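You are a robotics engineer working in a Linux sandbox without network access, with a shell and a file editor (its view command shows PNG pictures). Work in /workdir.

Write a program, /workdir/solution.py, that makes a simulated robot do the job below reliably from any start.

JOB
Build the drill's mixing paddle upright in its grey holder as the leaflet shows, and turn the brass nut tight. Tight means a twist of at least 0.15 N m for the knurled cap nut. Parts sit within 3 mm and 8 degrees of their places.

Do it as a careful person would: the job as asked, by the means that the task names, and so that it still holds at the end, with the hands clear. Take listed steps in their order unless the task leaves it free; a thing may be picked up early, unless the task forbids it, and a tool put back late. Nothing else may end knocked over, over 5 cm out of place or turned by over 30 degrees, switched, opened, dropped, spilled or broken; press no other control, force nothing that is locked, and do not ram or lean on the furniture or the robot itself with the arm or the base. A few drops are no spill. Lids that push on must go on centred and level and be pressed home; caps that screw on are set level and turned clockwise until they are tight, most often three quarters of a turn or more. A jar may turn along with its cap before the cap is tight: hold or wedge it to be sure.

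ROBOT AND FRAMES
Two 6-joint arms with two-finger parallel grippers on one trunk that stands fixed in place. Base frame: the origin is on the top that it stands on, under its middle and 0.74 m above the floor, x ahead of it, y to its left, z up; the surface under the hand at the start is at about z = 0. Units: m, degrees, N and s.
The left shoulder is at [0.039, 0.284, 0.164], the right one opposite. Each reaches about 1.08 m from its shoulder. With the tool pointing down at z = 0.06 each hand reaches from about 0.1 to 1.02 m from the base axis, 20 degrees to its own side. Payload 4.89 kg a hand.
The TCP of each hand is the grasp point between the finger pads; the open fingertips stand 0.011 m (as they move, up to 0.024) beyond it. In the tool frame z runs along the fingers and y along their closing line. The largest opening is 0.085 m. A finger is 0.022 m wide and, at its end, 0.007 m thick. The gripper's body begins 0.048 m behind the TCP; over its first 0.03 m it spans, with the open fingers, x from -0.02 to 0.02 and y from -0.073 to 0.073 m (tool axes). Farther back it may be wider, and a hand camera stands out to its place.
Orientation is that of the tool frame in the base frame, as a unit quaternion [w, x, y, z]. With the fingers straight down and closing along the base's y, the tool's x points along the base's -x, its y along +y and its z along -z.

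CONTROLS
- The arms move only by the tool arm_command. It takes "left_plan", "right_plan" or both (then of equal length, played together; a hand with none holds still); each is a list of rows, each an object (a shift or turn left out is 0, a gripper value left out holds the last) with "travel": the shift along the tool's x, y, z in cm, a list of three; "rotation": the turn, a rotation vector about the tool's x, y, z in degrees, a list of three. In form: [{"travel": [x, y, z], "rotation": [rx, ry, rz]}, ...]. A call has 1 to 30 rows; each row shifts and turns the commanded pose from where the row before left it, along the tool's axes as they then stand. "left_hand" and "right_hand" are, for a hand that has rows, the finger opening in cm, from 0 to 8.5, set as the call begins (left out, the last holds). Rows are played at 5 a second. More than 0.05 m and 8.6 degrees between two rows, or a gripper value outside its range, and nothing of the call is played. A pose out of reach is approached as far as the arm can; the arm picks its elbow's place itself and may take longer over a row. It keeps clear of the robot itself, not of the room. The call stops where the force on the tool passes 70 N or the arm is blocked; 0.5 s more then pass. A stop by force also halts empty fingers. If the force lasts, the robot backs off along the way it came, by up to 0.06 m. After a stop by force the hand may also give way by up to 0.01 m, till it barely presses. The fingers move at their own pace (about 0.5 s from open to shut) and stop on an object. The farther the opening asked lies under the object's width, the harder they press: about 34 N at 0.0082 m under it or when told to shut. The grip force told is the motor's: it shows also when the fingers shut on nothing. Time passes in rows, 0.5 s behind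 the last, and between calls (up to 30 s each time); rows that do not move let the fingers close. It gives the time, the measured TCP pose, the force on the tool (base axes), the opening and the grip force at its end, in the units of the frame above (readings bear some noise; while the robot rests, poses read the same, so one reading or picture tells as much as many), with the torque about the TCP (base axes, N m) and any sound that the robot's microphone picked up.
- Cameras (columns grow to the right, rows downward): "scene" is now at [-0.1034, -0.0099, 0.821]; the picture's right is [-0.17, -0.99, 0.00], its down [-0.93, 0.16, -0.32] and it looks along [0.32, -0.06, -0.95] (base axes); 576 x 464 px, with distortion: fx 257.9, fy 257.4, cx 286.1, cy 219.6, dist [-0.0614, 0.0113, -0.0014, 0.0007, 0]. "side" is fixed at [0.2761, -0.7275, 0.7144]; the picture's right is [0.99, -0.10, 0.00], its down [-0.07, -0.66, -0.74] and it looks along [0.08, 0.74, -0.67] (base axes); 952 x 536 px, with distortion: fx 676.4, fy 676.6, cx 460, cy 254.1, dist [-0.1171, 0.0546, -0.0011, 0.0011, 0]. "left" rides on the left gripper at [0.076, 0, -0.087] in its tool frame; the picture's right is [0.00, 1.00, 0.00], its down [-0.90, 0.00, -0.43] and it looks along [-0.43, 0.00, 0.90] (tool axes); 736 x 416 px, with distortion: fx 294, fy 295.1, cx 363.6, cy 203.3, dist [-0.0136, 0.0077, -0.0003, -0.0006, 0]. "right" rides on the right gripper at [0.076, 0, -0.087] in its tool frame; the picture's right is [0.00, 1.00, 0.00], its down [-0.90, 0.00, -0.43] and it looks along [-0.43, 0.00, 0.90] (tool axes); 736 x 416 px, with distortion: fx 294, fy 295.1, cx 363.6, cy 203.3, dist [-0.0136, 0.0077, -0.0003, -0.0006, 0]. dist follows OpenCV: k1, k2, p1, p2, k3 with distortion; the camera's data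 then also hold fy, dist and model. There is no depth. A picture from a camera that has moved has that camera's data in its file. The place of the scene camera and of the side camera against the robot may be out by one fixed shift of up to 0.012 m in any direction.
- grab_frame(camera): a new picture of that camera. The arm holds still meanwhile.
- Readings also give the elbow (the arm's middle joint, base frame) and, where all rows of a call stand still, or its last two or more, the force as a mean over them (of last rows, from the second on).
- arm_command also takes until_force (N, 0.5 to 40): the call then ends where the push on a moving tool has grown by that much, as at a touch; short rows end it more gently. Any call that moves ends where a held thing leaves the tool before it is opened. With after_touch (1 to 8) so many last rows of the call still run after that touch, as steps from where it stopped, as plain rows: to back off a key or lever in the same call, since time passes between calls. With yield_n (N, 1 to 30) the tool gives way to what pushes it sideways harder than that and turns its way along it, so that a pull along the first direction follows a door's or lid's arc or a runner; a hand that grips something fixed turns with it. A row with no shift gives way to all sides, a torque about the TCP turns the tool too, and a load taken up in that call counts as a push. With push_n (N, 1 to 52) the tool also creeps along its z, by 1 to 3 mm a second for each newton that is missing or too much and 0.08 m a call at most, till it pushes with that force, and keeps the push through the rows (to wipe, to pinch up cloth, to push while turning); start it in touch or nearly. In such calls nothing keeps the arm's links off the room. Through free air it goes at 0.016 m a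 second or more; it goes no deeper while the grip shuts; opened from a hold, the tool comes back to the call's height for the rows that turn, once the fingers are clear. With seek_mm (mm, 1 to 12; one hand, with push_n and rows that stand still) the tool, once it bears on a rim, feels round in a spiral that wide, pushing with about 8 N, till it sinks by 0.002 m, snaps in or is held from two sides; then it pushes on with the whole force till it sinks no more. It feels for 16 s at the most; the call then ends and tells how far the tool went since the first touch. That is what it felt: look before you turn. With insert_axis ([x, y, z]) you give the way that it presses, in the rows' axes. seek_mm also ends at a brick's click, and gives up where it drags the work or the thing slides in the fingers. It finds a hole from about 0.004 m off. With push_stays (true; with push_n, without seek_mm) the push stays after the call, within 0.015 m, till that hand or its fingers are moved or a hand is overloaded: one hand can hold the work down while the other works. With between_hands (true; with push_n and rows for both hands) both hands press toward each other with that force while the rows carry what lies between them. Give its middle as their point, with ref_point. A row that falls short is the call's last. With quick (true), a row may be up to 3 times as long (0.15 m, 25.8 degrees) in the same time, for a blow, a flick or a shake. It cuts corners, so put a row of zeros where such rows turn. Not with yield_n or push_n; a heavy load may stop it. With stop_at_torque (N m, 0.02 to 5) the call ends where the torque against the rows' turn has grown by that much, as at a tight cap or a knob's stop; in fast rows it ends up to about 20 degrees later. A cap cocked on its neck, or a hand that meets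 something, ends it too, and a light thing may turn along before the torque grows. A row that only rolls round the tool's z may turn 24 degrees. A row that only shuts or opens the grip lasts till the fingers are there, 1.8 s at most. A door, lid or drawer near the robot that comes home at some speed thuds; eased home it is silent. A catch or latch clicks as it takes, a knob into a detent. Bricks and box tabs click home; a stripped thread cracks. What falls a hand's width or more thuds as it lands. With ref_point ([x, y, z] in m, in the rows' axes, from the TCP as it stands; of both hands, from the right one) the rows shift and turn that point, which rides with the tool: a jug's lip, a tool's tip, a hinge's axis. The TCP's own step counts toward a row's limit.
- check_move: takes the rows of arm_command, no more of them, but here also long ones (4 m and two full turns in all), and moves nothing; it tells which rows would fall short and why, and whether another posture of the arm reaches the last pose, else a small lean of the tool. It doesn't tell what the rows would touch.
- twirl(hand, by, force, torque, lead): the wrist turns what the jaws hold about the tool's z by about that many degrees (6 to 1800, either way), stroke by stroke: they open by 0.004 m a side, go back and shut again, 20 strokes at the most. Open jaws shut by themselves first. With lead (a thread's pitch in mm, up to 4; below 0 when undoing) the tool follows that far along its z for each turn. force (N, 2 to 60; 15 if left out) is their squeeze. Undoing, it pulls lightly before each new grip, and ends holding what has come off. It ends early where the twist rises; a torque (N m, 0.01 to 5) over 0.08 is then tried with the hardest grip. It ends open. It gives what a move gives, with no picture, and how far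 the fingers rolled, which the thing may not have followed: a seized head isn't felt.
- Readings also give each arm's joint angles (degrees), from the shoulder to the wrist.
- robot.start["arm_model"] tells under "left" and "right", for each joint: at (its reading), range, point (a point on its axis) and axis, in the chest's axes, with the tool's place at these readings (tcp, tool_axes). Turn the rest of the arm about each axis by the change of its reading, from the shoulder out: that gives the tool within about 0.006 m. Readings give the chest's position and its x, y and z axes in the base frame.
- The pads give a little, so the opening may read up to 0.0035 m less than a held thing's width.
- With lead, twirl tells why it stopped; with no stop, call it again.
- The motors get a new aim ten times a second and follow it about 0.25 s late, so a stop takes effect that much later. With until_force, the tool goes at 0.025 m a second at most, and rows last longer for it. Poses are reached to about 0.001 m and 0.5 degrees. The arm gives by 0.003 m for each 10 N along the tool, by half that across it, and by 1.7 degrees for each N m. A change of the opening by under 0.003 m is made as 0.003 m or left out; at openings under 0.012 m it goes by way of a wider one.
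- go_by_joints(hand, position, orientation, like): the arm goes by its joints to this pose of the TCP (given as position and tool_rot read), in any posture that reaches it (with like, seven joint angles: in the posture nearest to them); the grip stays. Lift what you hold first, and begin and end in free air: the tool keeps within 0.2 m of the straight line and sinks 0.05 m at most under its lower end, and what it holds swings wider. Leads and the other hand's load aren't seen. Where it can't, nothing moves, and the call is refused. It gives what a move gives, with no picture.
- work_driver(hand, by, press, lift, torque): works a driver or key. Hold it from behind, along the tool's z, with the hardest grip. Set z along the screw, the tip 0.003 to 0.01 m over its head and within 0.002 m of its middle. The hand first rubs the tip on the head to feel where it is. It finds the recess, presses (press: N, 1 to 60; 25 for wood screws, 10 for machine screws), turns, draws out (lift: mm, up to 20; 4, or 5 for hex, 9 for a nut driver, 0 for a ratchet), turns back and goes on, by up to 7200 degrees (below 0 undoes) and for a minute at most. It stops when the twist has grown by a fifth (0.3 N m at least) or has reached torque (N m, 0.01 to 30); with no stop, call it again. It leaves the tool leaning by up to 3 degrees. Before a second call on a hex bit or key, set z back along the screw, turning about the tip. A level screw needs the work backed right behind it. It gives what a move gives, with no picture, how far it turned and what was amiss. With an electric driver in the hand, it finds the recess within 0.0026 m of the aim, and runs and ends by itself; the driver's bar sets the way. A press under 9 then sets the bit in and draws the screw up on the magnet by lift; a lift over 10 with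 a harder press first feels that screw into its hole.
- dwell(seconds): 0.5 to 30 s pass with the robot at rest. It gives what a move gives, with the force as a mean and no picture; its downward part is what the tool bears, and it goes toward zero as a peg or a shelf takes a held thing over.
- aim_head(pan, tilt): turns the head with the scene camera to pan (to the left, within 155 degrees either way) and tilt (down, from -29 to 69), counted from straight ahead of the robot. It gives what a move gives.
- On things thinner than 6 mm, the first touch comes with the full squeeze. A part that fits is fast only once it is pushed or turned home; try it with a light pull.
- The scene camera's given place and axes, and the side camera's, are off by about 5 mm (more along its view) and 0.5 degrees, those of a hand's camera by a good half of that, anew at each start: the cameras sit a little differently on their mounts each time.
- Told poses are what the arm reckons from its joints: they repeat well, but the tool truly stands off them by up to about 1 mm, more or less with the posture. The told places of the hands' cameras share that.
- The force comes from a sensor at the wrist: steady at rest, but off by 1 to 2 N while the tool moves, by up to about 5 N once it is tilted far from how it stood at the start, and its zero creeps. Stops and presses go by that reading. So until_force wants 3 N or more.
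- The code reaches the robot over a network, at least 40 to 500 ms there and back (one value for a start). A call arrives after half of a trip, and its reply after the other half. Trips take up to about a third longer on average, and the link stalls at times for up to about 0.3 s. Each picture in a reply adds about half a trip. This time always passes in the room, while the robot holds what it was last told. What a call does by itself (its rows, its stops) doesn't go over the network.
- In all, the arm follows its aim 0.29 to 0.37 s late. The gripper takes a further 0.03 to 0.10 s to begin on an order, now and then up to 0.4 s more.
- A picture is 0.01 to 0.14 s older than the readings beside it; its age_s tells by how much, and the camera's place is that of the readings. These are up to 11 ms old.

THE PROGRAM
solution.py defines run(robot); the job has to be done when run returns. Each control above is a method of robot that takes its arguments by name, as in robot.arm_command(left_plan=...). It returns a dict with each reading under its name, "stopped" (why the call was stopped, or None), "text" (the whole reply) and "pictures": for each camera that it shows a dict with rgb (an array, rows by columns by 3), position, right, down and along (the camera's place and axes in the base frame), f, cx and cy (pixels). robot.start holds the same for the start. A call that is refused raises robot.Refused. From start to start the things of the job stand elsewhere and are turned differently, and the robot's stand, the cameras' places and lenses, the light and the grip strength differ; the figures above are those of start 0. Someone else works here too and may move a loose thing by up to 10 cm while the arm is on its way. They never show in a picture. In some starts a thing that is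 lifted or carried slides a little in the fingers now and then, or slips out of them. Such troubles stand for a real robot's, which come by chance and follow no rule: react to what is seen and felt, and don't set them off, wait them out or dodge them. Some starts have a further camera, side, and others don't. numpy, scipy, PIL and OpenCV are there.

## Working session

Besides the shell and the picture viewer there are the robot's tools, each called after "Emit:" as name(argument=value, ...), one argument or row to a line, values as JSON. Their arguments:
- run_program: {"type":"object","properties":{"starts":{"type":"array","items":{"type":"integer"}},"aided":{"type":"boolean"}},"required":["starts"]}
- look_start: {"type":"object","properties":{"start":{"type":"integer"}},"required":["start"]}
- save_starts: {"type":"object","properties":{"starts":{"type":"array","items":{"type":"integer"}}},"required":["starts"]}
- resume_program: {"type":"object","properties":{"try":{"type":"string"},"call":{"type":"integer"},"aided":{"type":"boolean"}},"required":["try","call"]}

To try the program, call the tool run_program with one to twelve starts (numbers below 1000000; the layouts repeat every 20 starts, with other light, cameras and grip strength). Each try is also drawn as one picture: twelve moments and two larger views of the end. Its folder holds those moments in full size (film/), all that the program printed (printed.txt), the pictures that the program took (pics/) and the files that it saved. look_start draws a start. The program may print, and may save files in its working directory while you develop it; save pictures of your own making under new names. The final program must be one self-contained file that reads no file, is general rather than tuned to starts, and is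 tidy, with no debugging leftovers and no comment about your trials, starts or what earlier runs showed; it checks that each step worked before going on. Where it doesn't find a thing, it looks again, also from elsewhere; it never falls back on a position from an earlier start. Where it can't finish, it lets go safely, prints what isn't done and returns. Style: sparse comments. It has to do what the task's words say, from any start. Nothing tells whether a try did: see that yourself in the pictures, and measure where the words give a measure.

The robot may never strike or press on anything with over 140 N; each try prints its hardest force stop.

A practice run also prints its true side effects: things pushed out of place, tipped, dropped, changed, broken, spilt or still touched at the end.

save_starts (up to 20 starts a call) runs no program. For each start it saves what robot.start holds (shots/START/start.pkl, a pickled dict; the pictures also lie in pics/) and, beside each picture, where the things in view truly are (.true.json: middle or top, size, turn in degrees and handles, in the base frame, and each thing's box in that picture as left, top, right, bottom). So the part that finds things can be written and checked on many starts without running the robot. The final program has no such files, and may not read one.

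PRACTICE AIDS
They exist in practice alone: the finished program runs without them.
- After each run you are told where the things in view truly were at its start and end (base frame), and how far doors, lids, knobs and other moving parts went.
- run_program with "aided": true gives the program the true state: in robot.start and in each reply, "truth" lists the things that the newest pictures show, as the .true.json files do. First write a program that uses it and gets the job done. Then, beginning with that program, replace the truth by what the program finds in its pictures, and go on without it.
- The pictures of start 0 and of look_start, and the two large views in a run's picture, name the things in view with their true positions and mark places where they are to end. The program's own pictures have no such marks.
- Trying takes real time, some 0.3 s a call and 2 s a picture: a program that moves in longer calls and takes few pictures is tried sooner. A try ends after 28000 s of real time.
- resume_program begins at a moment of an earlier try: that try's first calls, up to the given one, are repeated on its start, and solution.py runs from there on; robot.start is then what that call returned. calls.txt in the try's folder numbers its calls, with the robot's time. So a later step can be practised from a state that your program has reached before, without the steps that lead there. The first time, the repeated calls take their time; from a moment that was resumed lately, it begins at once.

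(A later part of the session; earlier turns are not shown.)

```bash
cd /workdir && ls -la . src && wc -l src/*.py && cat mk.sh && cat src/a_geom.py
```

```text
.:
total 240
drwxr-xr-x 10 agent agent  4096 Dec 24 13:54 .
drwxr-xr-x 22 root  root   4096 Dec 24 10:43 ..
drwxr-xr-x  2 agent agent  4096 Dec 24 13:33 __pycache__
-rw-r--r--  1 agent agent  3816 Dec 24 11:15 base_x.py
-rw-r--r--  1 agent agent   665 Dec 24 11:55 data.py
-rw-r--r--  1 agent agent  2074 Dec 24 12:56 dev.py
-rw-r--r--  1 agent agent   301 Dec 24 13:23 ed.py
-rw-r--r--  1 agent agent  1340 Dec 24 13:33 ev.py
-rw-r--r--  1 agent agent  1235 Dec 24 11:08 kin_x.py
-rwxr-xr-x  1 agent agent   171 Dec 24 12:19 mk.sh
-rw-r--r--  1 agent agent   538 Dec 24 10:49 mont.py
-rw-r--r--  1 agent agent  2714 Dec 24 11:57 mounts.pkl
drwxr-xr-x  2 agent agent  4096 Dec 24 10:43 pics
drwxr-xr-x 64 agent agent  4096 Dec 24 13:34 runs
drwxr-xr-x 22 agent agent  4096 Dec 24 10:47 shots
-rw-r--r--  1 agent agent 58775 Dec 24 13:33 solution.py
drwxr-xr-x  2 agent agent  4096 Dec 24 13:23 src
drwxr-xr-x  2 agent agent  4096 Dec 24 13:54 src_017
drwxr-xr-x  3 agent agent  4096 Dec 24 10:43 start0
-rw-r--r--  1 agent agent   708 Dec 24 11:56 t1.py
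-rw-r--r--  1 agent agent   510 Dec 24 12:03 t10.py
-rw-r--r--  1 agent agent  1070 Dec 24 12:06 t11.py
-rw-r--r--  1 agent agent   733 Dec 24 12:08 t12.py
-rw-r--r--  1 agent agent  1740 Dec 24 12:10 t13.py
-rw-r--r--  1 agent agent  1095 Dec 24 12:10 t14.py
-rw-r--r--  1 agent agent  1941 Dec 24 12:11 t15.py
-rw-r--r--  1 agent agent   651 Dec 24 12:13 t16.py
-rw-r--r--  1 agent agent  1055 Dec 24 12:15 t17.py
-rw-r--r--  1 agent agent  1090 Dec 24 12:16 t18.py
-rw-r--r--  1 agent agent   631 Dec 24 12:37 t19.py
-rw-r--r--  1 agent agent   927 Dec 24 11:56 t2.py
-rw-r--r--  1 agent agent  2291 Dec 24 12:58 t20.py
-rw-r--r--  1 agent agent  1277 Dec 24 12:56 t21.py
-rw-r--r--  1 agent agent   800 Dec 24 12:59 t22.py
-rw-r--r--  1 agent agent  1430 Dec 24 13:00 t23.py
-rw-r--r--  1 agent agent  1954 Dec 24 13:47 t24.py
-rw-r--r--  1 agent agent  1651 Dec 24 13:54 t25.py
-rw-r--r--  1 agent agent   580 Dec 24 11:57 t3.py
-rw-r--r--  1 agent agent   507 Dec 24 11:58 t4.py
-rw-r--r--  1 agent agent  1720 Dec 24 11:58 t5.py
-rw-r--r--  1 agent agent  1751 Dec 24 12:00 t6.py
-rw-r--r--  1 agent agent   630 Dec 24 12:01 t7.py
-rw-r--r--  1 agent agent   762 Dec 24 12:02 t8.py
-rw-r--r--  1 agent agent   527 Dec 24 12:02 t9.py
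drwxr-xr-x  2 agent agent  4096 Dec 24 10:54 v
-rw-r--r--  1 agent agent  1620 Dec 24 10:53 vt.py

src:
total 88
drwxr-xr-x  2 agent agent  4096 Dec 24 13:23 .
drwxr-xr-x 10 agent agent  4096 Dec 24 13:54 ..
-rw-r--r--  1 agent agent  8031 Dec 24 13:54 a_geom.py
-rw-r--r--  1 agent agent  6099 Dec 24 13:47 b_arm.py
-rw-r--r--  1 agent agent  7745 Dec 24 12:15 c_fit.py
-rw-r--r--  1 agent agent 15974 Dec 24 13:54 d_find.py
-rw-r--r--  1 agent agent 19297 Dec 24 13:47 e_job.py
-rw-r--r--  1 agent agent  8477 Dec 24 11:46 t_aided.py
-rw-r--r--  1 agent agent  3950 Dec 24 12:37 t_dev.py
-rw-r--r--  1 agent agent  1007 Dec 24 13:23 t_drop.py
  211 src/a_geom.py
  134 src/b_arm.py
  145 src/c_fit.py
  301 src/d_find.py
  430 src/e_job.py
  131 src/t_aided.py
   56 src/t_dev.py
   18 src/t_drop.py
 1426 total
#!/bin/bash
cd /workdir; cat src/a_geom.py src/b_arm.py src/c_fit.py src/d_find.py src/e_job.py "$@" > solution.py; python3 -m py_compile solution.py && wc -l solution.py
"""Builds the mixing paddle in its holder with the right arm and its hand camera."""
import heapq
from itertools import islice, product

import cv2
import numpy as np
from scipy.spatial import ConvexHull
from scipy.spatial.transform import Rotation

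MM = 0.001
UP = np.array([0.0, 0.0, 1.0])


class Failure(Exception):
    pass


# ---------------------------------------------------------------- poses (4 x 4, m, degrees)

def pose(position=(0, 0, 0), turn=(0, 0, 0)):
    out = np.eye(4)
    out[:3, :3] = cv2.Rodrigues(np.radians(np.array(turn, float)))[0]
    out[:3, 3] = position
    return out


def shift(x=0.0, y=0.0, z=0.0):
    return pose((x, y, z))


def spin(degrees):
    return pose(turn=(0, 0, degrees))


def pitch(degrees):
    return pose(turn=(0, degrees, 0))


DOWN = pitch(180)
inv = np.linalg.inv
norm = np.linalg.norm


def apply(frame, points):
    return points @ frame[:3, :3].T + frame[:3, 3]


def turn_of(frame):
    return Rotation.from_matrix(frame[:3, :3]).as_rotvec(degrees=True)


def yaw_of(frame):
    return np.degrees(np.arctan2(frame[1, 0] - frame[0, 1], frame[0, 0] + frame[1, 1]))


def tilt_of(frame):
    return np.degrees(np.arccos(np.clip(frame[2, 2], -1, 1)))


def wrap(degrees, period=360):
    return (degrees + period / 2) % period - period / 2


def at_height(frame, z):
    return shift(z=z - frame[2, 3]) @ frame


def differ(one, two, distance, angle):
    change = inv(one) @ two
    return norm(change[:3, 3]) > distance or norm(turn_of(change)) > angle


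def upright(frame, z):
    return pose((frame[0, 3], frame[1, 3], z), (0, 0, yaw_of(frame)))


# ---------------------------------------------------------------- shapes (given in mm)

def ring(radius, z, sides=32):
    angles = (np.arange(sides) + 0.5) * 2 * np.pi / sides
    return np.stack([radius * np.cos(angles), radius * np.sin(angles), np.full(sides, z)], 1)


def hexagon(across_flats, z):
    return ring(across_flats / np.sqrt(3), z, 6)


def cylinder(radius, low, high, sides=32):
    return np.vstack([ring(radius, low, sides), ring(radius, high, sides)])


def box(xs, ys, zs):
    return np.array([(x, y, z) for x in xs for y in ys for z in zs], float)


def planes_of(corners):
    return np.unique(ConvexHull(corners).equations.round(7), axis=0)


def spread(a, b, spacing):
    count = max(1, round(norm(b - a) / spacing))
    return a + (b - a) * ((np.arange(count) + 0.5) / count)[:, None]


class Solids:
    """Convex bodies, each given by its planes."""

    def __init__(self, bodies):
        self.bodies = list(bodies)
        self.planes = np.vstack(self.bodies)
        self.starts = np.cumsum([0] + [len(body) for body in self.bodies[:-1]])

    def placed(self, frame):
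        back = inv(frame)
        return [body @ back for body in self.bodies]

    def distance(self, points):
        heights = points @ self.planes[:, :3].T + self.planes[:, 3]
        return np.maximum.reduceat(heights, self.starts, 1).min(1)

    def tops(self, points):
        """The heights at which plumb lines through the points meet a body, or else the table."""
        rates = self.planes[:, 2] + 1e-12
        cross = -(points[:, :2] @ self.planes[:, :2].T + self.planes[:, 3]) / rates
        top = np.minimum.reduceat(np.where(rates > 0, cross, 1), self.starts, 1)
        bottom = np.maximum.reduceat(np.where(rates < 0, cross, 0), self.starts, 1)
        return np.where(top > bottom, top, 0).max(1).round(4)

    def hide(self, points, eye):
        heights = points @ self.planes[:, :3].T + self.planes[:, 3] + 0.15 * MM
        rates = (eye - points) @ self.planes[:, :3].T + 1e-12
        cross = -heights / rates
        enter = np.maximum.reduceat(np.where(rates < 0, cross, 0), self.starts, 1)
        leave = np.minimum.reduceat(np.where(rates > 0, cross, 1), self.starts, 1)
        return (leave > np.maximum(enter, 0)).any(1)


class Shape:
    """Convex bodies plus the mouths of bores, sampled along every edge that can show in a picture."""

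    def __init__(self, bodies, mouths=(), spacing=1.5):
        self.corners = [np.array(body) * MM for body in bodies]
        self.solids = Solids(planes_of(corners) for corners in self.corners)
        edges = []
        for corners in self.corners:
            hull = ConvexHull(corners)
            for face, others in enumerate(hull.neighbors):
                for k, other in enumerate(others):
                    one, two = hull.equations[[face, other], :3]
                    if face < other and one @ two < 0.9999:
                        edges.append((*corners[np.delete(hull.simplices[face], k)], one, two, one @ two < 0.85))
        for mouth, facing in mouths:
            for a, b in zip(mouth * MM, np.roll(mouth, 1, 0) * MM):
                edges.append((a, b, UP * facing, UP * facing, True))
        rows = [(*point, *(b - a) / norm(b - a), *one, *two, sharp)
                for a, b, one, two, sharp in edges for point in spread(a, b, spacing * MM)]
        self.points, self.tangents, self.one, self.two, sharp = np.split(np.array(rows), [3, 6, 9, 12], 1)
        self.sharp = sharp[:, 0] > 0

    def hulls(self, frame):
        return [apply(frame, corners) for corners in self.corners]

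    def edges(self, eye):
        """The edge points and their tangents that an eye, given in the shape's frame, sees."""
        sight = eye - self.points
        one, two = (sight * self.one).sum(1) > 0, (sight * self.two).sum(1) > 0
        seen = np.flatnonzero((one != two) | (one & self.sharp))
        seen = seen[~self.solids.hide(self.points[seen], eye)]
        return self.points[seen], self.tangents[seen]


def around(body, count):
    return [apply(spin(360 * k / count), body) for k in range(count)]


def bore(outline, size, height):
    return [(outline(size, height), 1), (outline(size, 0), -1)]


class Part:
    """The shape's first body is the hub, gripped over bite from its top; seat is its foot's height when built in."""

    def __init__(self, name, shape, height, hub, bite, seat, period=None):
        self.name, self.shape, self.period = name, shape, period
        self.height, self.hub, self.bite, self.seat = height * MM, hub * MM, bite * MM, seat * MM
        self.radius = norm(np.vstack(shape.corners)[:, :2], axis=1).max()


PROPELLER_BLADE = apply(pose((0, 0, 7), (33, 0, 0)), np.vstack(
    [box((radius,), (-half, half), (-0.9, 0.9)) for radius, half in ((9, 4.8), (19.4, 8.7), (23.1, 3.8))]))
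SHAFT = Part('shaft', Shape([np.vstack([hexagon(10, 0), hexagon(10, 200)]), cylinder(11, 52, 68),
                             cylinder(2.5, 200, 213, 16)], spacing=2.5), 213, 10, 54, 5, 60)
GUARD = Part('splash guard', Shape([cylinder(12, 2.5, 22), cylinder(50, 0, 2.5, 96)], bore(ring, 6.15, 22)),
             22, 24, 16, 73)
LONG_SPACER = Part('long spacer', Shape([cylinder(9, 0, 45)], bore(ring, 6.15, 45)), 45, 18, 22, 95)
TURBINE = Part('turbine', Shape([cylinder(10.5, 0, 24), *around(box((9, 27), (-1.2, 1.2), (0, 13)), 6)],
                                bore(hexagon, 10.5, 24)), 24, 21, 9, 140, 60)
SHORT_SPACER = Part('short spacer', Shape([cylinder(9, 0, 20)], bore(ring, 6.15, 20)), 20, 18, 15, 164)
PROPELLER = Part('propeller', Shape([cylinder(10.5, 0, 24), *around(PROPELLER_BLADE, 3)],
                                    bore(hexagon, 10.5, 24)), 24, 21, 9, 184, 120)
NUT = Part('cap nut', Shape([np.vstack([cylinder(12.75, 0, 12.4), ring(7.7, 18)])]), 18, 26, 15, 209)
PARTS = [SHAFT, GUARD, LONG_SPACER, TURBINE, SHORT_SPACER, PROPELLER, NUT]

HOLDER = Shape([box((-50, 50), (-40, 40), (0, 37))], [(hexagon(10.8, 37), 1)], 2.5)
BOARD_TOP = 8 * MM
STAND = pose((0.055, -0.105, BOARD_TOP), (0, 0, 90))
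BOARD = Shape([box((-100, 100), (-140, 140), (0, 8)), box((35, 75), (-125, -85), (8, 40)),
               cylinder(3.5, 8, 20, 16) + (60, -30, 0), cylinder(3.5, 8, 20, 16) + (-5, -30, 0)], spacing=4)
LEAFLET = Shape([np.vstack([box((0, 193), (-210, 210), (0,)), box((135,), (-210, 210), (265,))])], spacing=6)
HOLDER_TOP, SHAFT_TOP = 37 * MM, SHAFT.seat + SHAFT.height
```

```bash
cd /workdir && cat src/b_arm.py
```

```text
# ---------------------------------------------------------------- the robot

RIGHT_BASE, LEFT_BASE = np.array([0.06, -0.42, 0.164]), np.array([0.06, 0.42, 0.164])
ROBOT = Shape([cylinder(48, 0, 90, 16), box((-110, 75), (-27, 27), (88, 112)),
               np.vstack([ring(22, 110, 8), ring(22, 800, 8) - (160, 0, 0)]),
               cylinder(82, 0, 250, 16) + (60, 420, 0), cylinder(82, 0, 250, 16) + (60, -420, 0)], spacing=100)
FINGERTIP, PALM = 23.5 * MM, 46 * MM
MID_HEADING = 50
TRAVEL_Z, CEILING = 0.30, 0.34


def filled(xs, ys, zs, spacing):
    axes = [np.linspace(*ends, 2 + int((ends[1] - ends[0]) / spacing)) for ends in (xs, ys, zs)]
    return box(*axes) * MM


def hand_boxes(opening):
    """The gripper and its camera in the tool frame, as (x, y, z) ranges in mm."""
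    half = opening / 2 / MM
    finger = [((-11.5, 11.5), (half, half + 8), (8, 23.5)), ((-14, 14), (half, half + 18), (-15, 8)),
              ((-20, 20), (half, min(half + 38, 73)), (-40, -15)), ((-20, 20), (0, 73), (-85, -40))]
    other = [(xs, (-ys[1], -ys[0]), zs) for xs, ys, zs in finger]
    return finger + other + [((-62, 100), (-20, 20), (-120, -75)), ((-40, 40), (-42, 42), (-190, -80))]


def hand_points(opening):
    return np.vstack([filled(*ranges, 6 if ranges[2][0] > -20 else 16) for ranges in hand_boxes(opening)])


def right_arm_links(tool):
    """Balls (centres, radii) along the right arm for a tool pose, or None if the posture is awkward."""
    along = tool[:3, 2]
    wrist = tool[:3, 3] - 0.242 * along
    out = wrist - RIGHT_BASE
    if np.hypot(*out[:2]) < 0.2:
        return None
    swing = np.arctan2(out[1], out[0]) - np.arcsin(0.134 / np.hypot(*out[:2]))
    ahead, side = np.array([np.cos(swing), np.sin(swing), 0]), np.array([-np.sin(swing), np.cos(swing), 0])
    back = np.cross(side, along)
    if norm(back) < 0.4:
        return None
    back /= norm(back)
    middle = wrist + 0.1 * back
    first = middle - 0.127 * side
    reach, rise = (first - RIGHT_BASE) @ ahead, first[2] - RIGHT_BASE[2]
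    bend = np.arccos(np.clip((reach ** 2 + rise ** 2 - 0.425 ** 2 - 0.392 ** 2) / (2 * 0.425 * 0.392), -1, 1))
    roll = np.arctan2(-tool[:3, 1] @ back, tool[:3, 0] @ back)
    if not 15 < np.degrees(bend) < 160 or abs(np.degrees(roll)) > 160:
        return None
    lift = np.arctan2(rise, reach) + np.arctan2(0.392 * np.sin(bend), 0.425 + 0.392 * np.cos(bend))
    elbow = RIGHT_BASE + 0.425 * (np.cos(lift) * ahead + np.sin(lift) * UP)
    links = [(wrist + 0.07 * along, wrist - 0.02 * along, 0.05), (wrist, middle + 0.02 * back, 0.05),
             (middle, first, 0.055), (first + 0.055 * (first - elbow), elbow, 0.064)]
    balls = np.array([(*centre, radius) for a, b, radius in links for centre in spread(a, b, 0.02)])
    return balls[:, :3], balls[:, 3]


def between(a, b, step, turn):
    """Poses from a to b; the heading never passes the far side, where the wrist's range ends."""
    def split(frame):
        heading = wrap(yaw_of(frame @ DOWN) - MID_HEADING) + MID_HEADING
        return np.array([*frame[:3, 3], heading, *turn_of(spin(-heading) @ frame @ DOWN)])
    start, change = split(a), split(b) - split(a)
    count = max(1, int(np.ceil(max(norm(change[:3]) / step, (abs(change[3]) + norm(change[4:])) / turn))))
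    states = [start + change * (k + 1) / count for k in range(count)]
    return [shift(*state[:3]) @ spin(state[3]) @ pose(turn=state[4:]) @ DOWN for state in states]


class Arm:
    def __init__(self, robot, side):
        self.robot, self.side, self.reply = robot, side, robot.start
        self.aim, self.aim_known = self.tool, False

    def read(self, name):
        return self.reply[f'{self.side}_{name}']

    @property
    def tool(self):
        w, x, y, z = self.read('tool_rot')
        return pose(self.read('position'), Rotation.from_quat([x, y, z, w]).as_rotvec(degrees=True))

    def rows(self, goals, step, turn):
        frames = [self.aim]
        for goal in goals:
            frames += between(frames[-1], goal, step, turn)
        steps = [inv(a) @ b for a, b in zip(frames, frames[1:])]
        return [{'travel': (s[:3, 3] * 100).tolist(), 'rotation': turn_of(s).tolist()} for s in steps]

    def reaches(self, *goals):
        try:
            reply = self.robot.check_move(**{f'{self.side}_plan': self.rows(goals, 0.3, 60)})
        except self.robot.Refused:
            return False
        return 'every row is in reach' in reply['text']

    def move(self, *goals, step=0.045, turn=8, opening=None, **options):
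        """Goes through the goals; tells whether it ran without a stop."""
        rows = self.rows(goals, step, turn)
        if opening is not None:
            options[f'{self.side}_hand'] = opening * 100
        for first in range(0, len(rows), 30):
            self.reply = self.robot.arm_command(**{f'{self.side}_plan': rows[first:first + 30]}, **options)
            if self.reply['stopped']:
                break
        free = not (self.reply['stopped'] or 'push_n' in options)
        arrived = free and self.aim_known and not differ(goals[-1], self.tool, 1.2 * MM, 0.8)
        self.aim, self.aim_known = goals[-1] if arrived else self.tool, free
        return not self.reply['stopped']

    def go(self, *goals, **options):
        if not self.move(*goals, **options) or differ(goals[-1], self.tool, 8 * MM, 4):
            raise Failure(f'the {self.side} arm was held up: {self.reply["stopped"] or "out of reach"}')

    def settle(self, goal):
        self.go(goal)
        for _ in range(2):
            if differ(goal, self.tool, 0.7 * MM, 0.5):
                self.aim = self.tool
                self.go(goal)

    def fingers(self, opening):
        self.move(self.aim, self.aim, opening=opening)

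    @property
    def laden(self):
        return self.read('opening') > 2 * MM

    def holds(self, part):
        return -3.5 * MM < self.read('opening') - part.hub < 2.5 * MM

    def twirl(self, **options):
        self.reply = self.robot.twirl(hand=self.side, **options)
        self.aim, self.aim_known = self.tool, False
        return self.reply['text']
```

```bash
cd /workdir && cat src/c_fit.py
```

```text
# ---------------------------------------------------------------- fitting shapes to pictures

def sample(image, pixels):
    """Bilinear look-up at an array of pixels; zero outside the picture."""
    flat = pixels.reshape(-1, 2).astype(np.float32)
    padded = np.resize(flat, (len(flat) // 1024 + 1, 1024, 2))
    values = cv2.remap(image, padded, None, cv2.INTER_LINEAR).reshape(-1, *image.shape[2:])
    return values[:len(flat)].reshape(*pixels.shape[:-1], *image.shape[2:])


class View:
    """One picture of the hand camera. The mount is the camera's offset from its told place."""

    def __init__(self, picture, tool, opening, mount):
        self.told = np.eye(4)
        self.told[:3] = np.array([picture[key] for key in ('right', 'down', 'along', 'position')]).T
        self.focal = np.array([picture['f'], picture.get('fy', picture['f'])])
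        self.centre = np.array([picture['cx'], picture['cy']])
        self.distortion = picture.get('dist', [0] * 5)
        self.tool, self.mount = tool, mount
        self.rgb = cv2.GaussianBlur(np.asarray(picture['rgb'], np.float32), (0, 0), 0.7)
        self.slopes = [cv2.Sobel(self.rgb, cv2.CV_32F, *order, scale=1 / 8) for order in ((1, 0), (0, 1))]
        self.level = cv2.GaussianBlur(self.rgb.mean(2), (0, 0), 3) + 20
        logs = np.log(self.rgb + 8)
        self.tint = np.dstack([logs[..., 0] - logs[..., 1], logs[..., 2] - logs[..., 1], logs.mean(2)])
        hand = [apply(tool, box(*ranges) * MM) for ranges in hand_boxes(opening)[:8]]
        self.hand, self.clear = [box_planes(corners) for corners in hand], 1 - self.cover(hand)

    @property
    def camera(self):
        return self.told @ self.mount

    def project(self, points):
        local = apply(inv(self.camera), points)
        depth = np.maximum(local[..., 2], 0.01)
        x, y = np.clip(local[..., 0] / depth, -3, 3), np.clip(local[..., 1] / depth, -3, 3)
        k1, k2, p1, p2, k3 = self.distortion
        r = x * x + y * y
        radial = 1 + r * (k1 + r * (k2 + r * k3))
        return self.centre + self.focal * np.stack([x * radial + 2 * p1 * x * y + p2 * (r + 2 * x * x),
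                                                    y * radial + p1 * (r + 2 * y * y) + 2 * p2 * x * y], -1)

    def inside(self, pixels, border=3):
        return ((pixels > border) & (pixels < np.array(self.rgb.shape[1::-1]) - 1 - border)).all(-1)

    def cover(self, bodies):
        mask = np.zeros(self.rgb.shape[:2], np.float32)
        for corners in bodies:
            cv2.fillConvexPoly(mask, cv2.convexHull(self.project(corners).round().astype(np.int32)), 1)
        return mask

    def outline(self, shape, frame, screens=()):
        """Visible edge points of a placed shape: places, pixels and the edges' normals in the picture."""
        eye = self.camera[:3, 3]
        points, tangents = shape.edges(apply(inv(frame), eye))
        points, tangents = apply(frame, points), tangents @ frame[:3, :3].T
        pixels = self.project(points)
        along = self.project(points + tangents * MM) - pixels
        length = norm(along, axis=1)
        scale = self.focal[0] * MM / norm(points - eye, axis=1)
        keep = self.inside(pixels) & (length > 0.15 * scale)
        keep[keep] = ~Solids([*self.hand, *screens]).hide(points[keep], eye)
        return points[keep], pixels[keep], (along[keep] / length[keep, None])[:, ::-1] * (1, -1)

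    def contrast(self, pixels, normals):
        across = sum(sample(self.slopes[k], pixels) * normals[..., k, None] for k in range(2))
        lengthwise = sum(sample(self.slopes[k], pixels) * normals[..., 1 - k, None] * (1 - 2 * k) for k in range(2))
        return np.maximum(norm(across, axis=-1) - 0.7 * norm(lengthwise, axis=-1), 0)

    def nearest_edges(self, pixels, normals, reach):
        """For each point the offset along its normal to the best edge, and that edge's weight."""
        offsets = np.arange(-reach - 0.5, reach + 0.51, 0.5)
        profile = self.contrast(pixels[:, None] + offsets[:, None] * normals[:, None], normals[:, None])
        profile /= sample(self.level, pixels)[:, None]
        before, here, after = profile[:, :-2], profile[:, 1:-1], profile[:, 2:]
        weight = np.where((here >= before) & (here > after), here ** 2 / (here ** 2 + EDGE_LEVEL ** 2), 0)
        best = (weight * np.exp(-(offsets[1:-1] / reach) ** 2)).argmax(1)
        before, here, after, weight = (a[np.arange(len(best)), best] for a in (before, here, after, weight))
        return offsets[best + 1] + 0.25 * (before - after) / np.minimum(before - 2 * here + after, -1e-9), weight


def box_planes(corners):
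    sides = corners[[4, 2, 1]] - corners[0]
    sides /= norm(sides, axis=1)[:, None]
    return np.vstack([np.c_[sides, -sides @ corners[7]], np.c_[-sides, sides @ corners[0]]])


EDGE_LEVEL = 0.04
ON_TABLE = (20, 20, 0.02, 0.02, 0.02, 10)
LOOSE = (10, 10, 10, 15, 15, 15)


class Fit:
    """A shape whose pose is being fitted; slack gives the mm and degrees it may move about the pivot's axes."""

    def __init__(self, shape, frame, slack, pivot=None, screens=()):
        self.shape, self.screens = shape, screens
        self.pivot = frame if pivot is None else pivot
        self.local = inv(self.pivot) @ frame
        self.slack = np.array(slack) * np.repeat([MM, np.pi / 180], 3)
        self.change = np.zeros(6)
        self.support = 0.0

    @property
    def frame(self):
        return self.pivot @ pose(self.change[:3], np.degrees(self.change[3:])) @ self.local


def refine(fits, views, reaches=(4, 3, 2, 2, 1.5, 1.5), mount=None):
    """Pulls the shapes' edges onto those in the views; a mount that is given is fitted along, in place."""
    for reach in reaches:
        unknown = 6 * len(fits) + 6
        slopes, gaps, weights = [np.zeros((0, unknown))], [[]], [[]]
        for k, fit in enumerate(fits):
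            agree = []
            for view in views:
                points, pixels, normals = view.outline(fit.shape, fit.frame, fit.screens)
                if not len(points):
                    continue
                gap, weight = view.nearest_edges(pixels, normals, reach)
                seen = apply(inv(view.camera), points)
                push = normals * view.focal / seen[:, 2:]
                push = np.c_[push, -(push * seen[:, :2]).sum(1) / seen[:, 2]]
                own = push @ (inv(view.camera) @ fit.pivot)[:3, :3]
                slope = np.zeros((len(points), unknown))
                slope[:, 6 * k:6 * k + 6] = np.c_[own, np.cross(apply(inv(fit.pivot), points) - fit.change[:3], own)]
                if mount is not None:
                    slope[:, -6:] = -np.c_[push, np.cross(seen, push)]
                slopes.append(slope), gaps.append(gap), weights.append(weight)
                agree.extend(weight * np.exp(-gap ** 2))
            fit.support = np.sum(agree) / (len(agree) + 10)
        slopes, gaps, weights = np.vstack(slopes), np.concatenate(gaps), np.concatenate(weights)
        offset = np.zeros(6) if mount is None else np.r_[mount[:3, 3], np.radians(turn_of(mount))]
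        state = np.concatenate([fit.change for fit in fits] + [offset])
        stiffness = np.concatenate([fit.slack for fit in fits] + [[4 * MM] * 3 + [0.01] * 3]) ** -2.0
        step = np.zeros(unknown)
        for width in np.geomspace(reach, reach / 3.5, 4):
            trusted = slopes.T * weights / (1 + ((gaps - slopes @ step) / width) ** 2) ** 2
            step = np.linalg.solve(trusted @ slopes + np.diag(stiffness), trusted @ gaps - stiffness * state)
        for k, fit in enumerate(fits):
            fit.change = fit.change + step[6 * k:6 * k + 6]
        if mount is not None:
            mount[:] = mount @ pose(step[-6:-3], np.degrees(step[-3:]))
    return fits[0]
```

```bash
cd /workdir && cat src/d_find.py
```

```text
# ---------------------------------------------------------------- finding things

CELL = 2 * MM
GROUND = np.stack(np.meshgrid(np.arange(-0.05, 0.52, CELL), np.arange(-0.5, 0.5, CELL), indexing='ij'), -1)
COARSE_TO_FINE = (8, 6, 4, 3, 2, 1.5, 1.5)
CONVINCING = 0.4


def ramp(values, zero, one):
    return np.clip((values - zero) / (one - zero), 0, 1).astype(np.float32)


def usual_tint(views, points):
    pixels = [view.project(points) for view in views]
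    return np.median(np.vstack([sample(view.tint, at)[sample(view.clear, at) > 0.99]
                                for view, at in zip(views, pixels)]), 0)


def thin_things(view, morphology):
    disc = cv2.getStructuringElement(cv2.MORPH_ELLIPSE, (13, 13))
    return ramp(cv2.morphologyEx(view.tint[..., 2], morphology, disc), 0.06, 0.3)


def likeness(part, view, white):
    """How well each pixel has the part's colour; white is the tint of the grey board."""
    red, blue, light = np.moveaxis(view.tint - white, 2, 0)
    if part is SHAFT:
        return np.maximum(thin_things(view, cv2.MORPH_TOPHAT), thin_things(view, cv2.MORPH_BLACKHAT))
    if part in (GUARD, NUT):
        return ramp(blue, -0.45, -0.6) * ramp(red, 0.5, 0.4)
    if part is PROPELLER:
        return ramp(red, 0.3, 0.45) * ramp(blue, -0.5, -0.3)
    if part is TURBINE:
        return ramp(blue - red, 0.15, 0.35)
    if part is LONG_SPACER:
        return ramp(np.hypot(red, blue), 0.4, 0.25) * ramp(light, -0.55, -0.9)
    return ramp(np.hypot(red, blue), 0.3, 0.2) * ramp(light, -1.2, -0.8)


def overhead(views, images, z, hidden=()):
    """The mean of the views' images on the level z, as a map over GROUND."""
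    points = np.dstack([GROUND, np.full(GROUND.shape[:2], z)])
    total, count = 0, 0
    for view, image in zip(views, images):
        pixels, clear = view.project(points), view.clear * (1 - view.cover(hidden))
        total, count = total + sample(image * clear, pixels), count + sample(clear, pixels)
    return (total / (count + 0.5)).astype(np.float32)


def blobs(image, inner, outer):
    band = outer & ~inner
    return cv2.filter2D(image, -1, inner / inner.sum() - band / band.sum(), borderType=cv2.BORDER_CONSTANT)


def round_blobs(image, radius):
    span = np.arange(-32, 33) * CELL
    distance = np.hypot(span, span[:, None])
    return blobs(image, distance < 0.9 * radius, distance < radius + 0.014)


def peaks(scores, count, apart):
    scores = scores.copy()
    for _ in range(count):
        cell = np.unravel_index(scores.argmax(), scores.shape)
        yield cell
        scores[norm(GROUND - GROUND[cell], axis=2) < apart] = -np.inf


def rectangles(image, inner, outer, yaws, count):
    """Poses at which a map is full in the inner rectangle and empty round it; both are (xs, ys) in mm."""
    half = int(norm(np.abs(outer).max(1)) * MM / CELL)
    span = np.arange(-half, half + 1) * CELL / MM
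    cells = box(span, span, (0,)).reshape(len(span), -1, 3)
    scores = []
    for yaw in yaws:
        local = apply(spin(-yaw), cells)[..., :2]
        masks = [((local > np.min(sides, 1)) & (local < np.max(sides, 1))).all(2) for sides in (inner, outer)]
        scores.append(blobs(image, *masks))
    return [shift(*GROUND[cell]) @ spin(yaws[np.argmax([score[cell] for score in scores])])
            for cell in peaks(np.max(scores, 0), count, 0.04)]


def sweep(shape, frames, views, heights=(0,)):
    """Slides each pose about by up to a centimetre; gives them back at their best places, the best first."""
    steps = np.arange(-10, 10.1, 1.5)
    shifts, scored = box(steps, steps, heights) * MM, []
    for frame in frames:
        hits, count = np.zeros(len(shifts)), 20
        for view in views:
            points, _, normals = view.outline(shape, frame)
            every = slice(None, None, len(points) // 60 + 1)
            pixels = view.project(points[every] + shifts[:, None])
            contrast = (view.contrast(pixels, normals[every]) / (sample(view.level, pixels) + 1)) ** 2
            hits, count = hits + (contrast / (contrast + EDGE_LEVEL ** 2)).sum(1), count + pixels.shape[1]
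        scored.append((hits.max() / count, shift(*shifts[hits.argmax()]) @ frame))
    return [frame for _, frame in sorted(scored, key=lambda entry: -entry[0])]


def best_fit(shape, frames, views, slack, reaches=COARSE_TO_FINE, **options):
    fits = [refine([Fit(shape, frame, slack, **options)], views, reaches) for frame in frames]
    return max(fits, key=lambda fit: fit.support)


def centred(tool, frame):
    """The part's pose as the closing pads leave it: its axis in the plane midway between them."""
    held = inv(tool) @ frame
    lean = np.cross(held[:3, 2], held[:3, 2] * (1, 0, 1))
    held[:3, :3] = pose(turn=np.degrees(lean))[:3, :3] @ held[:3, :3]
    held[1, 3] = 0
    return tool @ held


def fit_held(part, frame, view):
    """Between the pads a part can slide, pitch and twist, but not move along their closing line."""
    pivot = frame @ spin(yaw_of(inv(frame) @ view.tool @ DOWN)) @ shift(z=part.height - part.bite / 2)
    twists, play = (range(-24, 25, 12), 15) if part in (TURBINE, PROPELLER) else ([0], 0.1)
    twisted = [frame @ spin(twist) for twist in twists]
    slipped = [start @ shift(z=slip) for start in twisted for slip in np.arange(0, -part.bite, -0.004)]
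    steady = best_fit(part.shape, twisted, [view], (0.5, 0.4, 0.5, 0.2, 0.7, play), (4, 3, 2, 1.5), pivot=pivot)
    slid = best_fit(part.shape, slipped, [view], (3, 0.4, 3, 0.2, 5, play), pivot=pivot)
    return steady if steady.support > 0.93 * slid.support else slid


class Scene:
    """Where everything was last seen."""

    def __init__(self, views, mount):
        self.where, self.built = {}, []
        self.table = usual_tint(views, filled((0, 330), (-450, 450), (0, 0), 10))
        low = self.off_colour(views, BOARD_TOP / 2)
        [frame] = rectangles(low, ((-100, 100), (-140, 140)), ((-115, 115), (-155, 155)), range(0, 180, 3), 1)
        board = best_fit(BOARD, [frame, frame @ spin(180)], views, ON_TABLE)
        frames = rectangles(low, ((0, 30), (-210, 210)), ((-20, 30), (-260, 260)), range(-45, 46, 2), 1)
        leaflet = best_fit(LEAFLET, frames, views, ON_TABLE)
        holder = self.search_holder(views)
        refine([board, holder], views, COARSE_TO_FINE, mount)
        if board.support < 0.3 or leaflet.support < 0.2 or holder.support < 0.5:
            raise Failure('the board, the leaflet or the holder was not found')
        self.board, self.leaflet, self.holder = board.frame, leaflet.frame, holder.frame
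        self.white = usual_tint(views, apply(self.board, filled((-90, 90), (-130, 130), (8, 8), 10)))
        self.where[SHAFT] = self.board @ STAND
        for part in (GUARD, TURBINE, PROPELLER, NUT, LONG_SPACER, SHORT_SPACER):
            self.search(part, views)

    def off_colour(self, views, z):
        return overhead(views, [ramp(norm(view.tint[..., :2] - self.table[:2], axis=2), 0.12, 0.25)
                                for view in views], z)

    def things(self, *but):
        fixed = [(ROBOT, np.eye(4)), (LEAFLET, self.leaflet), (HOLDER, self.holder)]
        return fixed + [(part.shape, frame) for part, frame in self.where.items() if part not in but]

    def bodies(self, *but):
        """Everything that stands up from the table and the board."""
        placed = [body for shape, frame in self.things(*but) for body in shape.solids.placed(frame)]
        return placed + BOARD.solids.placed(self.board)[1:]

    def floor(self):
        return [np.array([[0.0, 0, 1, 0]]), BOARD.solids.placed(self.board)[0]]

    def levels(self, frame, radius):
        """The heights of the table, board, holder or guard disc on a ring round the frame."""
        bodies = BOARD.solids.placed(self.board)[:2] + HOLDER.solids.placed(self.holder)
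        bodies += GUARD.shape.solids.placed(self.where[GUARD])[1:] if GUARD in self.built else []
        return np.unique(Solids(bodies).tops(frame[:3, 3] + ring(radius, 0, 12)))

    # the holder and what is built in it

    def stack(self):
        bodies = [hull / MM for part in self.built if part.period is None or part is SHAFT
                  for hull in part.shape.hulls(shift(z=part.seat))]
        return Shape([HOLDER.corners[0] / MM, *bodies], spacing=2.5) if bodies else HOLDER

    def search_holder(self, views):
        frames = rectangles(self.off_colour(views, 0.025), ((-50, 50), (-40, 40)), ((-70, 70), (-60, 60)),
                            range(0, 180, 5), 3)
        if GUARD in self.built:
            frames = sweep(self.stack(), [frame @ spin(yaw) for frame in frames for yaw in range(0, 180, 10)], views)
        return best_fit(self.stack(), frames[:3], views, ON_TABLE)

    def move_holder(self, frame):
        for part in self.built:
            self.where[part] = frame @ inv(self.holder) @ self.where[part]
        self.holder = frame

    def track_holder(self, views, screens=()):
        blades = [body for part in self.built if part in (TURBINE, PROPELLER)
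                  for body in part.shape.solids.placed(self.where[part])]
        slack = (5, 5, 0.02, 0.02, 0.02, 0.2 if GUARD in self.built else 2)
        fit = best_fit(self.stack(), [self.holder], views, slack, screens=[*screens, *blades])
        if fit.support > 0.3:
            self.move_holder(fit.frame)
        return fit.support > 0.3

    def read_label(self, views):
        """Turns the holder's frame so that its lettered face is at -y; tells whether a long face was seen well."""
        sights = []
        for turn, view in product((0, 180), views):
            face = self.holder @ spin(turn) @ shift(y=-0.04, z=0.018)
            pixels = view.project(apply(face, box(range(-30, 31, 2), (0,), (-9, 0, 9)) * MM)).reshape(-1, 3, 2)
            eye = apply(inv(face), view.camera[:3, 3])
            below, middle, above = sample(view.tint[..., 2], pixels).mean(0)
            lettered = middle - (below + above) / 2 > 0.09
            sights.append((-eye[1] / (eye @ eye) * sample(view.clear, pixels).min(), turn + 180 * (not lettered)))
        quality, turn = max(sights)
        if quality > 0.5:
            self.holder = self.holder @ spin(turn)
        return quality > 0.5

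    def fit_built(self, part, frame, views):
        fit = best_fit(part.shape, [frame @ spin(twist) for twist in ((0, -10, 10) if part.period else (0,))], views,
                       (0.5, 0.5, 4, 0.3, 0.3, 10), (6, 4, 3, 2, 1.5), screens=self.bodies(part))
        return fit.frame if fit.support > 0.36 else None

    # loose parts

    def merit(self, part, fit, views):
        """Edge support, less where the shape does not have the part's colour."""
        covers = [view.cover(part.shape.hulls(fit.frame)) * view.clear for view in views]
        coloured = sum((cover * likeness(part, view, self.white)).sum() for cover, view in zip(covers, views))
        return fit.support * (1 if part is SHAFT else min(1, 2 * coloured / (sum(map(np.sum, covers)) + 1)))

    def settled(self, part, frames, views):
        """A free fit, or an upright one where the part can stand so and that explains the pictures about as well."""
        screens = self.bodies(part)[len(ROBOT.corners):-2]
        free = best_fit(part.shape, frames, views, LOOSE, (6, 4, 3, 2, 1.5, 1.5), screens=screens)
        fits = [(free.support, free)]
        for z in self.levels(free.frame, 0.01) if tilt_of(free.frame) < (4 if part is SHAFT else 25) else ():
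            starts = [upright(frame @ shift(z=part.height), z) for frame in (free.frame, frames[0])]
            fit = best_fit(part.shape, starts, views, ON_TABLE, (6, 4, 3, 2, 1.5), screens=screens)
            middle, hub, rim = (self.levels(fit.frame, r) for r in (2 * MM, part.hub / 2 - 2 * MM, part.radius))
            if middle.max() == z >= hub.max():
                fits.append((fit.support * (1.35 if middle.min() == rim.max() else 1.08), fit))
        return max(fits, key=lambda entry: entry[0])[1]

    def track(self, part, views):
        """Looks for the part where it was; tells whether the last view still has it there."""
        if part is SHAFT and tilt_of(self.where[part]) < 8:
            fit = best_fit(part.shape, [self.where[part]], views, (0.5, 0.5, 0.1, 1, 1, 0.1), screens=self.bodies(part))
        else:
            fit = self.settled(part, [self.where[part]], views)
        latest = refine([Fit(part.shape, fit.frame, ON_TABLE, screens=fit.screens)], views[-1:], (1.5,))
        found = self.merit(part, latest, views[-1:]) > (0.3 if part is SHAFT else CONVINCING)
        if found:
            self.where[part] = fit.frame
        return found

    def votes(self, part, views, heights, open_tops=()):
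        """Maps of where the views agree on the part's colour, one for each height."""
        images = [likeness(part, view, self.white) for view in views]
        if part is SHORT_SPACER:
            images = [image * thin_things(view, cv2.MORPH_TOPHAT) for image, view in zip(images, views)]
        hidden = [hull for shape, frame in self.things(part) if shape not in open_tops for hull in shape.hulls(frame)]
        return np.array([overhead(views, images, z, hidden + BOARD.hulls(self.board)[1:2]) for z in heights])

    def upright_guesses(self, part, views):
        heights = (0.06, 0.1, 0.14, 0.18) if part is SHAFT else (0.02,)
        scores = round_blobs(self.votes(part, views, heights).mean(0), 0.006 if part is SHAFT else part.radius)
        for cell in peaks(scores, 6, 0.02):
            spot = shift(*GROUND[cell])
            if scores[cell] > 0.03:
                twists = range(0, part.period or 1, 10)
                yield [spot @ shift(z=z) @ spin(twist) for z, twist in product(self.levels(spot, 0.01), twists)]

    def fallen_guesses(self, part, views):
        heights = np.arange(0.01, 0.101, 0.01)
        open_tops = {HOLDER, GUARD.shape} - {{NUT: GUARD.shape, LONG_SPACER: HOLDER}.get(part)}
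        maps = self.votes(part, views, heights, open_tops)
        if part is SHAFT:
            rod = ((-100, 100), (-6, 6)), ((-100, 100), (-20, 20))
            for frame in rectangles(maps[:3].mean(0), *rod, range(0, 180, 2), 3):
                yield [frame @ shift(along, 0, 0.012 + abs(rise) / 500) @ spin(end) @ pitch(90 + rise) @ spin(30)
                       @ shift(z=-part.height / 2)
                       for end, along, rise in product((0, 180), (-0.04, -0.02, 0, 0.02, 0.04), range(-18, 19, 3))]
            return
        scores = np.array([round_blobs(votes, part.radius) for votes in maps])
        for cell in peaks(scores.max(0), 3, 0.02):
            spot = shift(*GROUND[cell], heights[scores[(..., *cell)].argmax()])
            yield [spot @ spin(yaw) @ pitch(tilt) @ spin(twist - yaw * np.sign(90 - tilt)) @ shift(z=-part.height / 2)
                   for tilt in np.linspace(0, 180, 9) for twist in range(0, part.period or 1, 20)
                   for yaw in np.linspace(0, 360, int(1 + 17 * np.sin(np.radians(tilt))), endpoint=False)]

    def search(self, part, views, fallen=False):
        """Looks for the part everywhere, upright or fallen over; tells whether it was found."""
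        best = (CONVINCING, None)
        for frames in (self.fallen_guesses if fallen else self.upright_guesses)(part, views):
            middle = apply(frames[0], UP[None] * part.height / 2)
            nearest = sorted(views, key=lambda view: -sample(view.clear, view.project(middle))[0]
                             / norm(view.camera[:3, 3] - middle))
            if fallen:
                frames = sweep(part.shape, frames, nearest[:3], (-7, 0, 7))[:8]
            else:
                frames = sweep(part.shape, frames, nearest[:6])[:2]
            fit = self.settled(part, frames, views)
            best = max(best, (self.merit(part, fit, views), fit), key=lambda entry: entry[0])
            if best[0] > 0.55:
                break
        if best[1]:
            self.where[part] = best[1].frame
        return best[1] is not None
```

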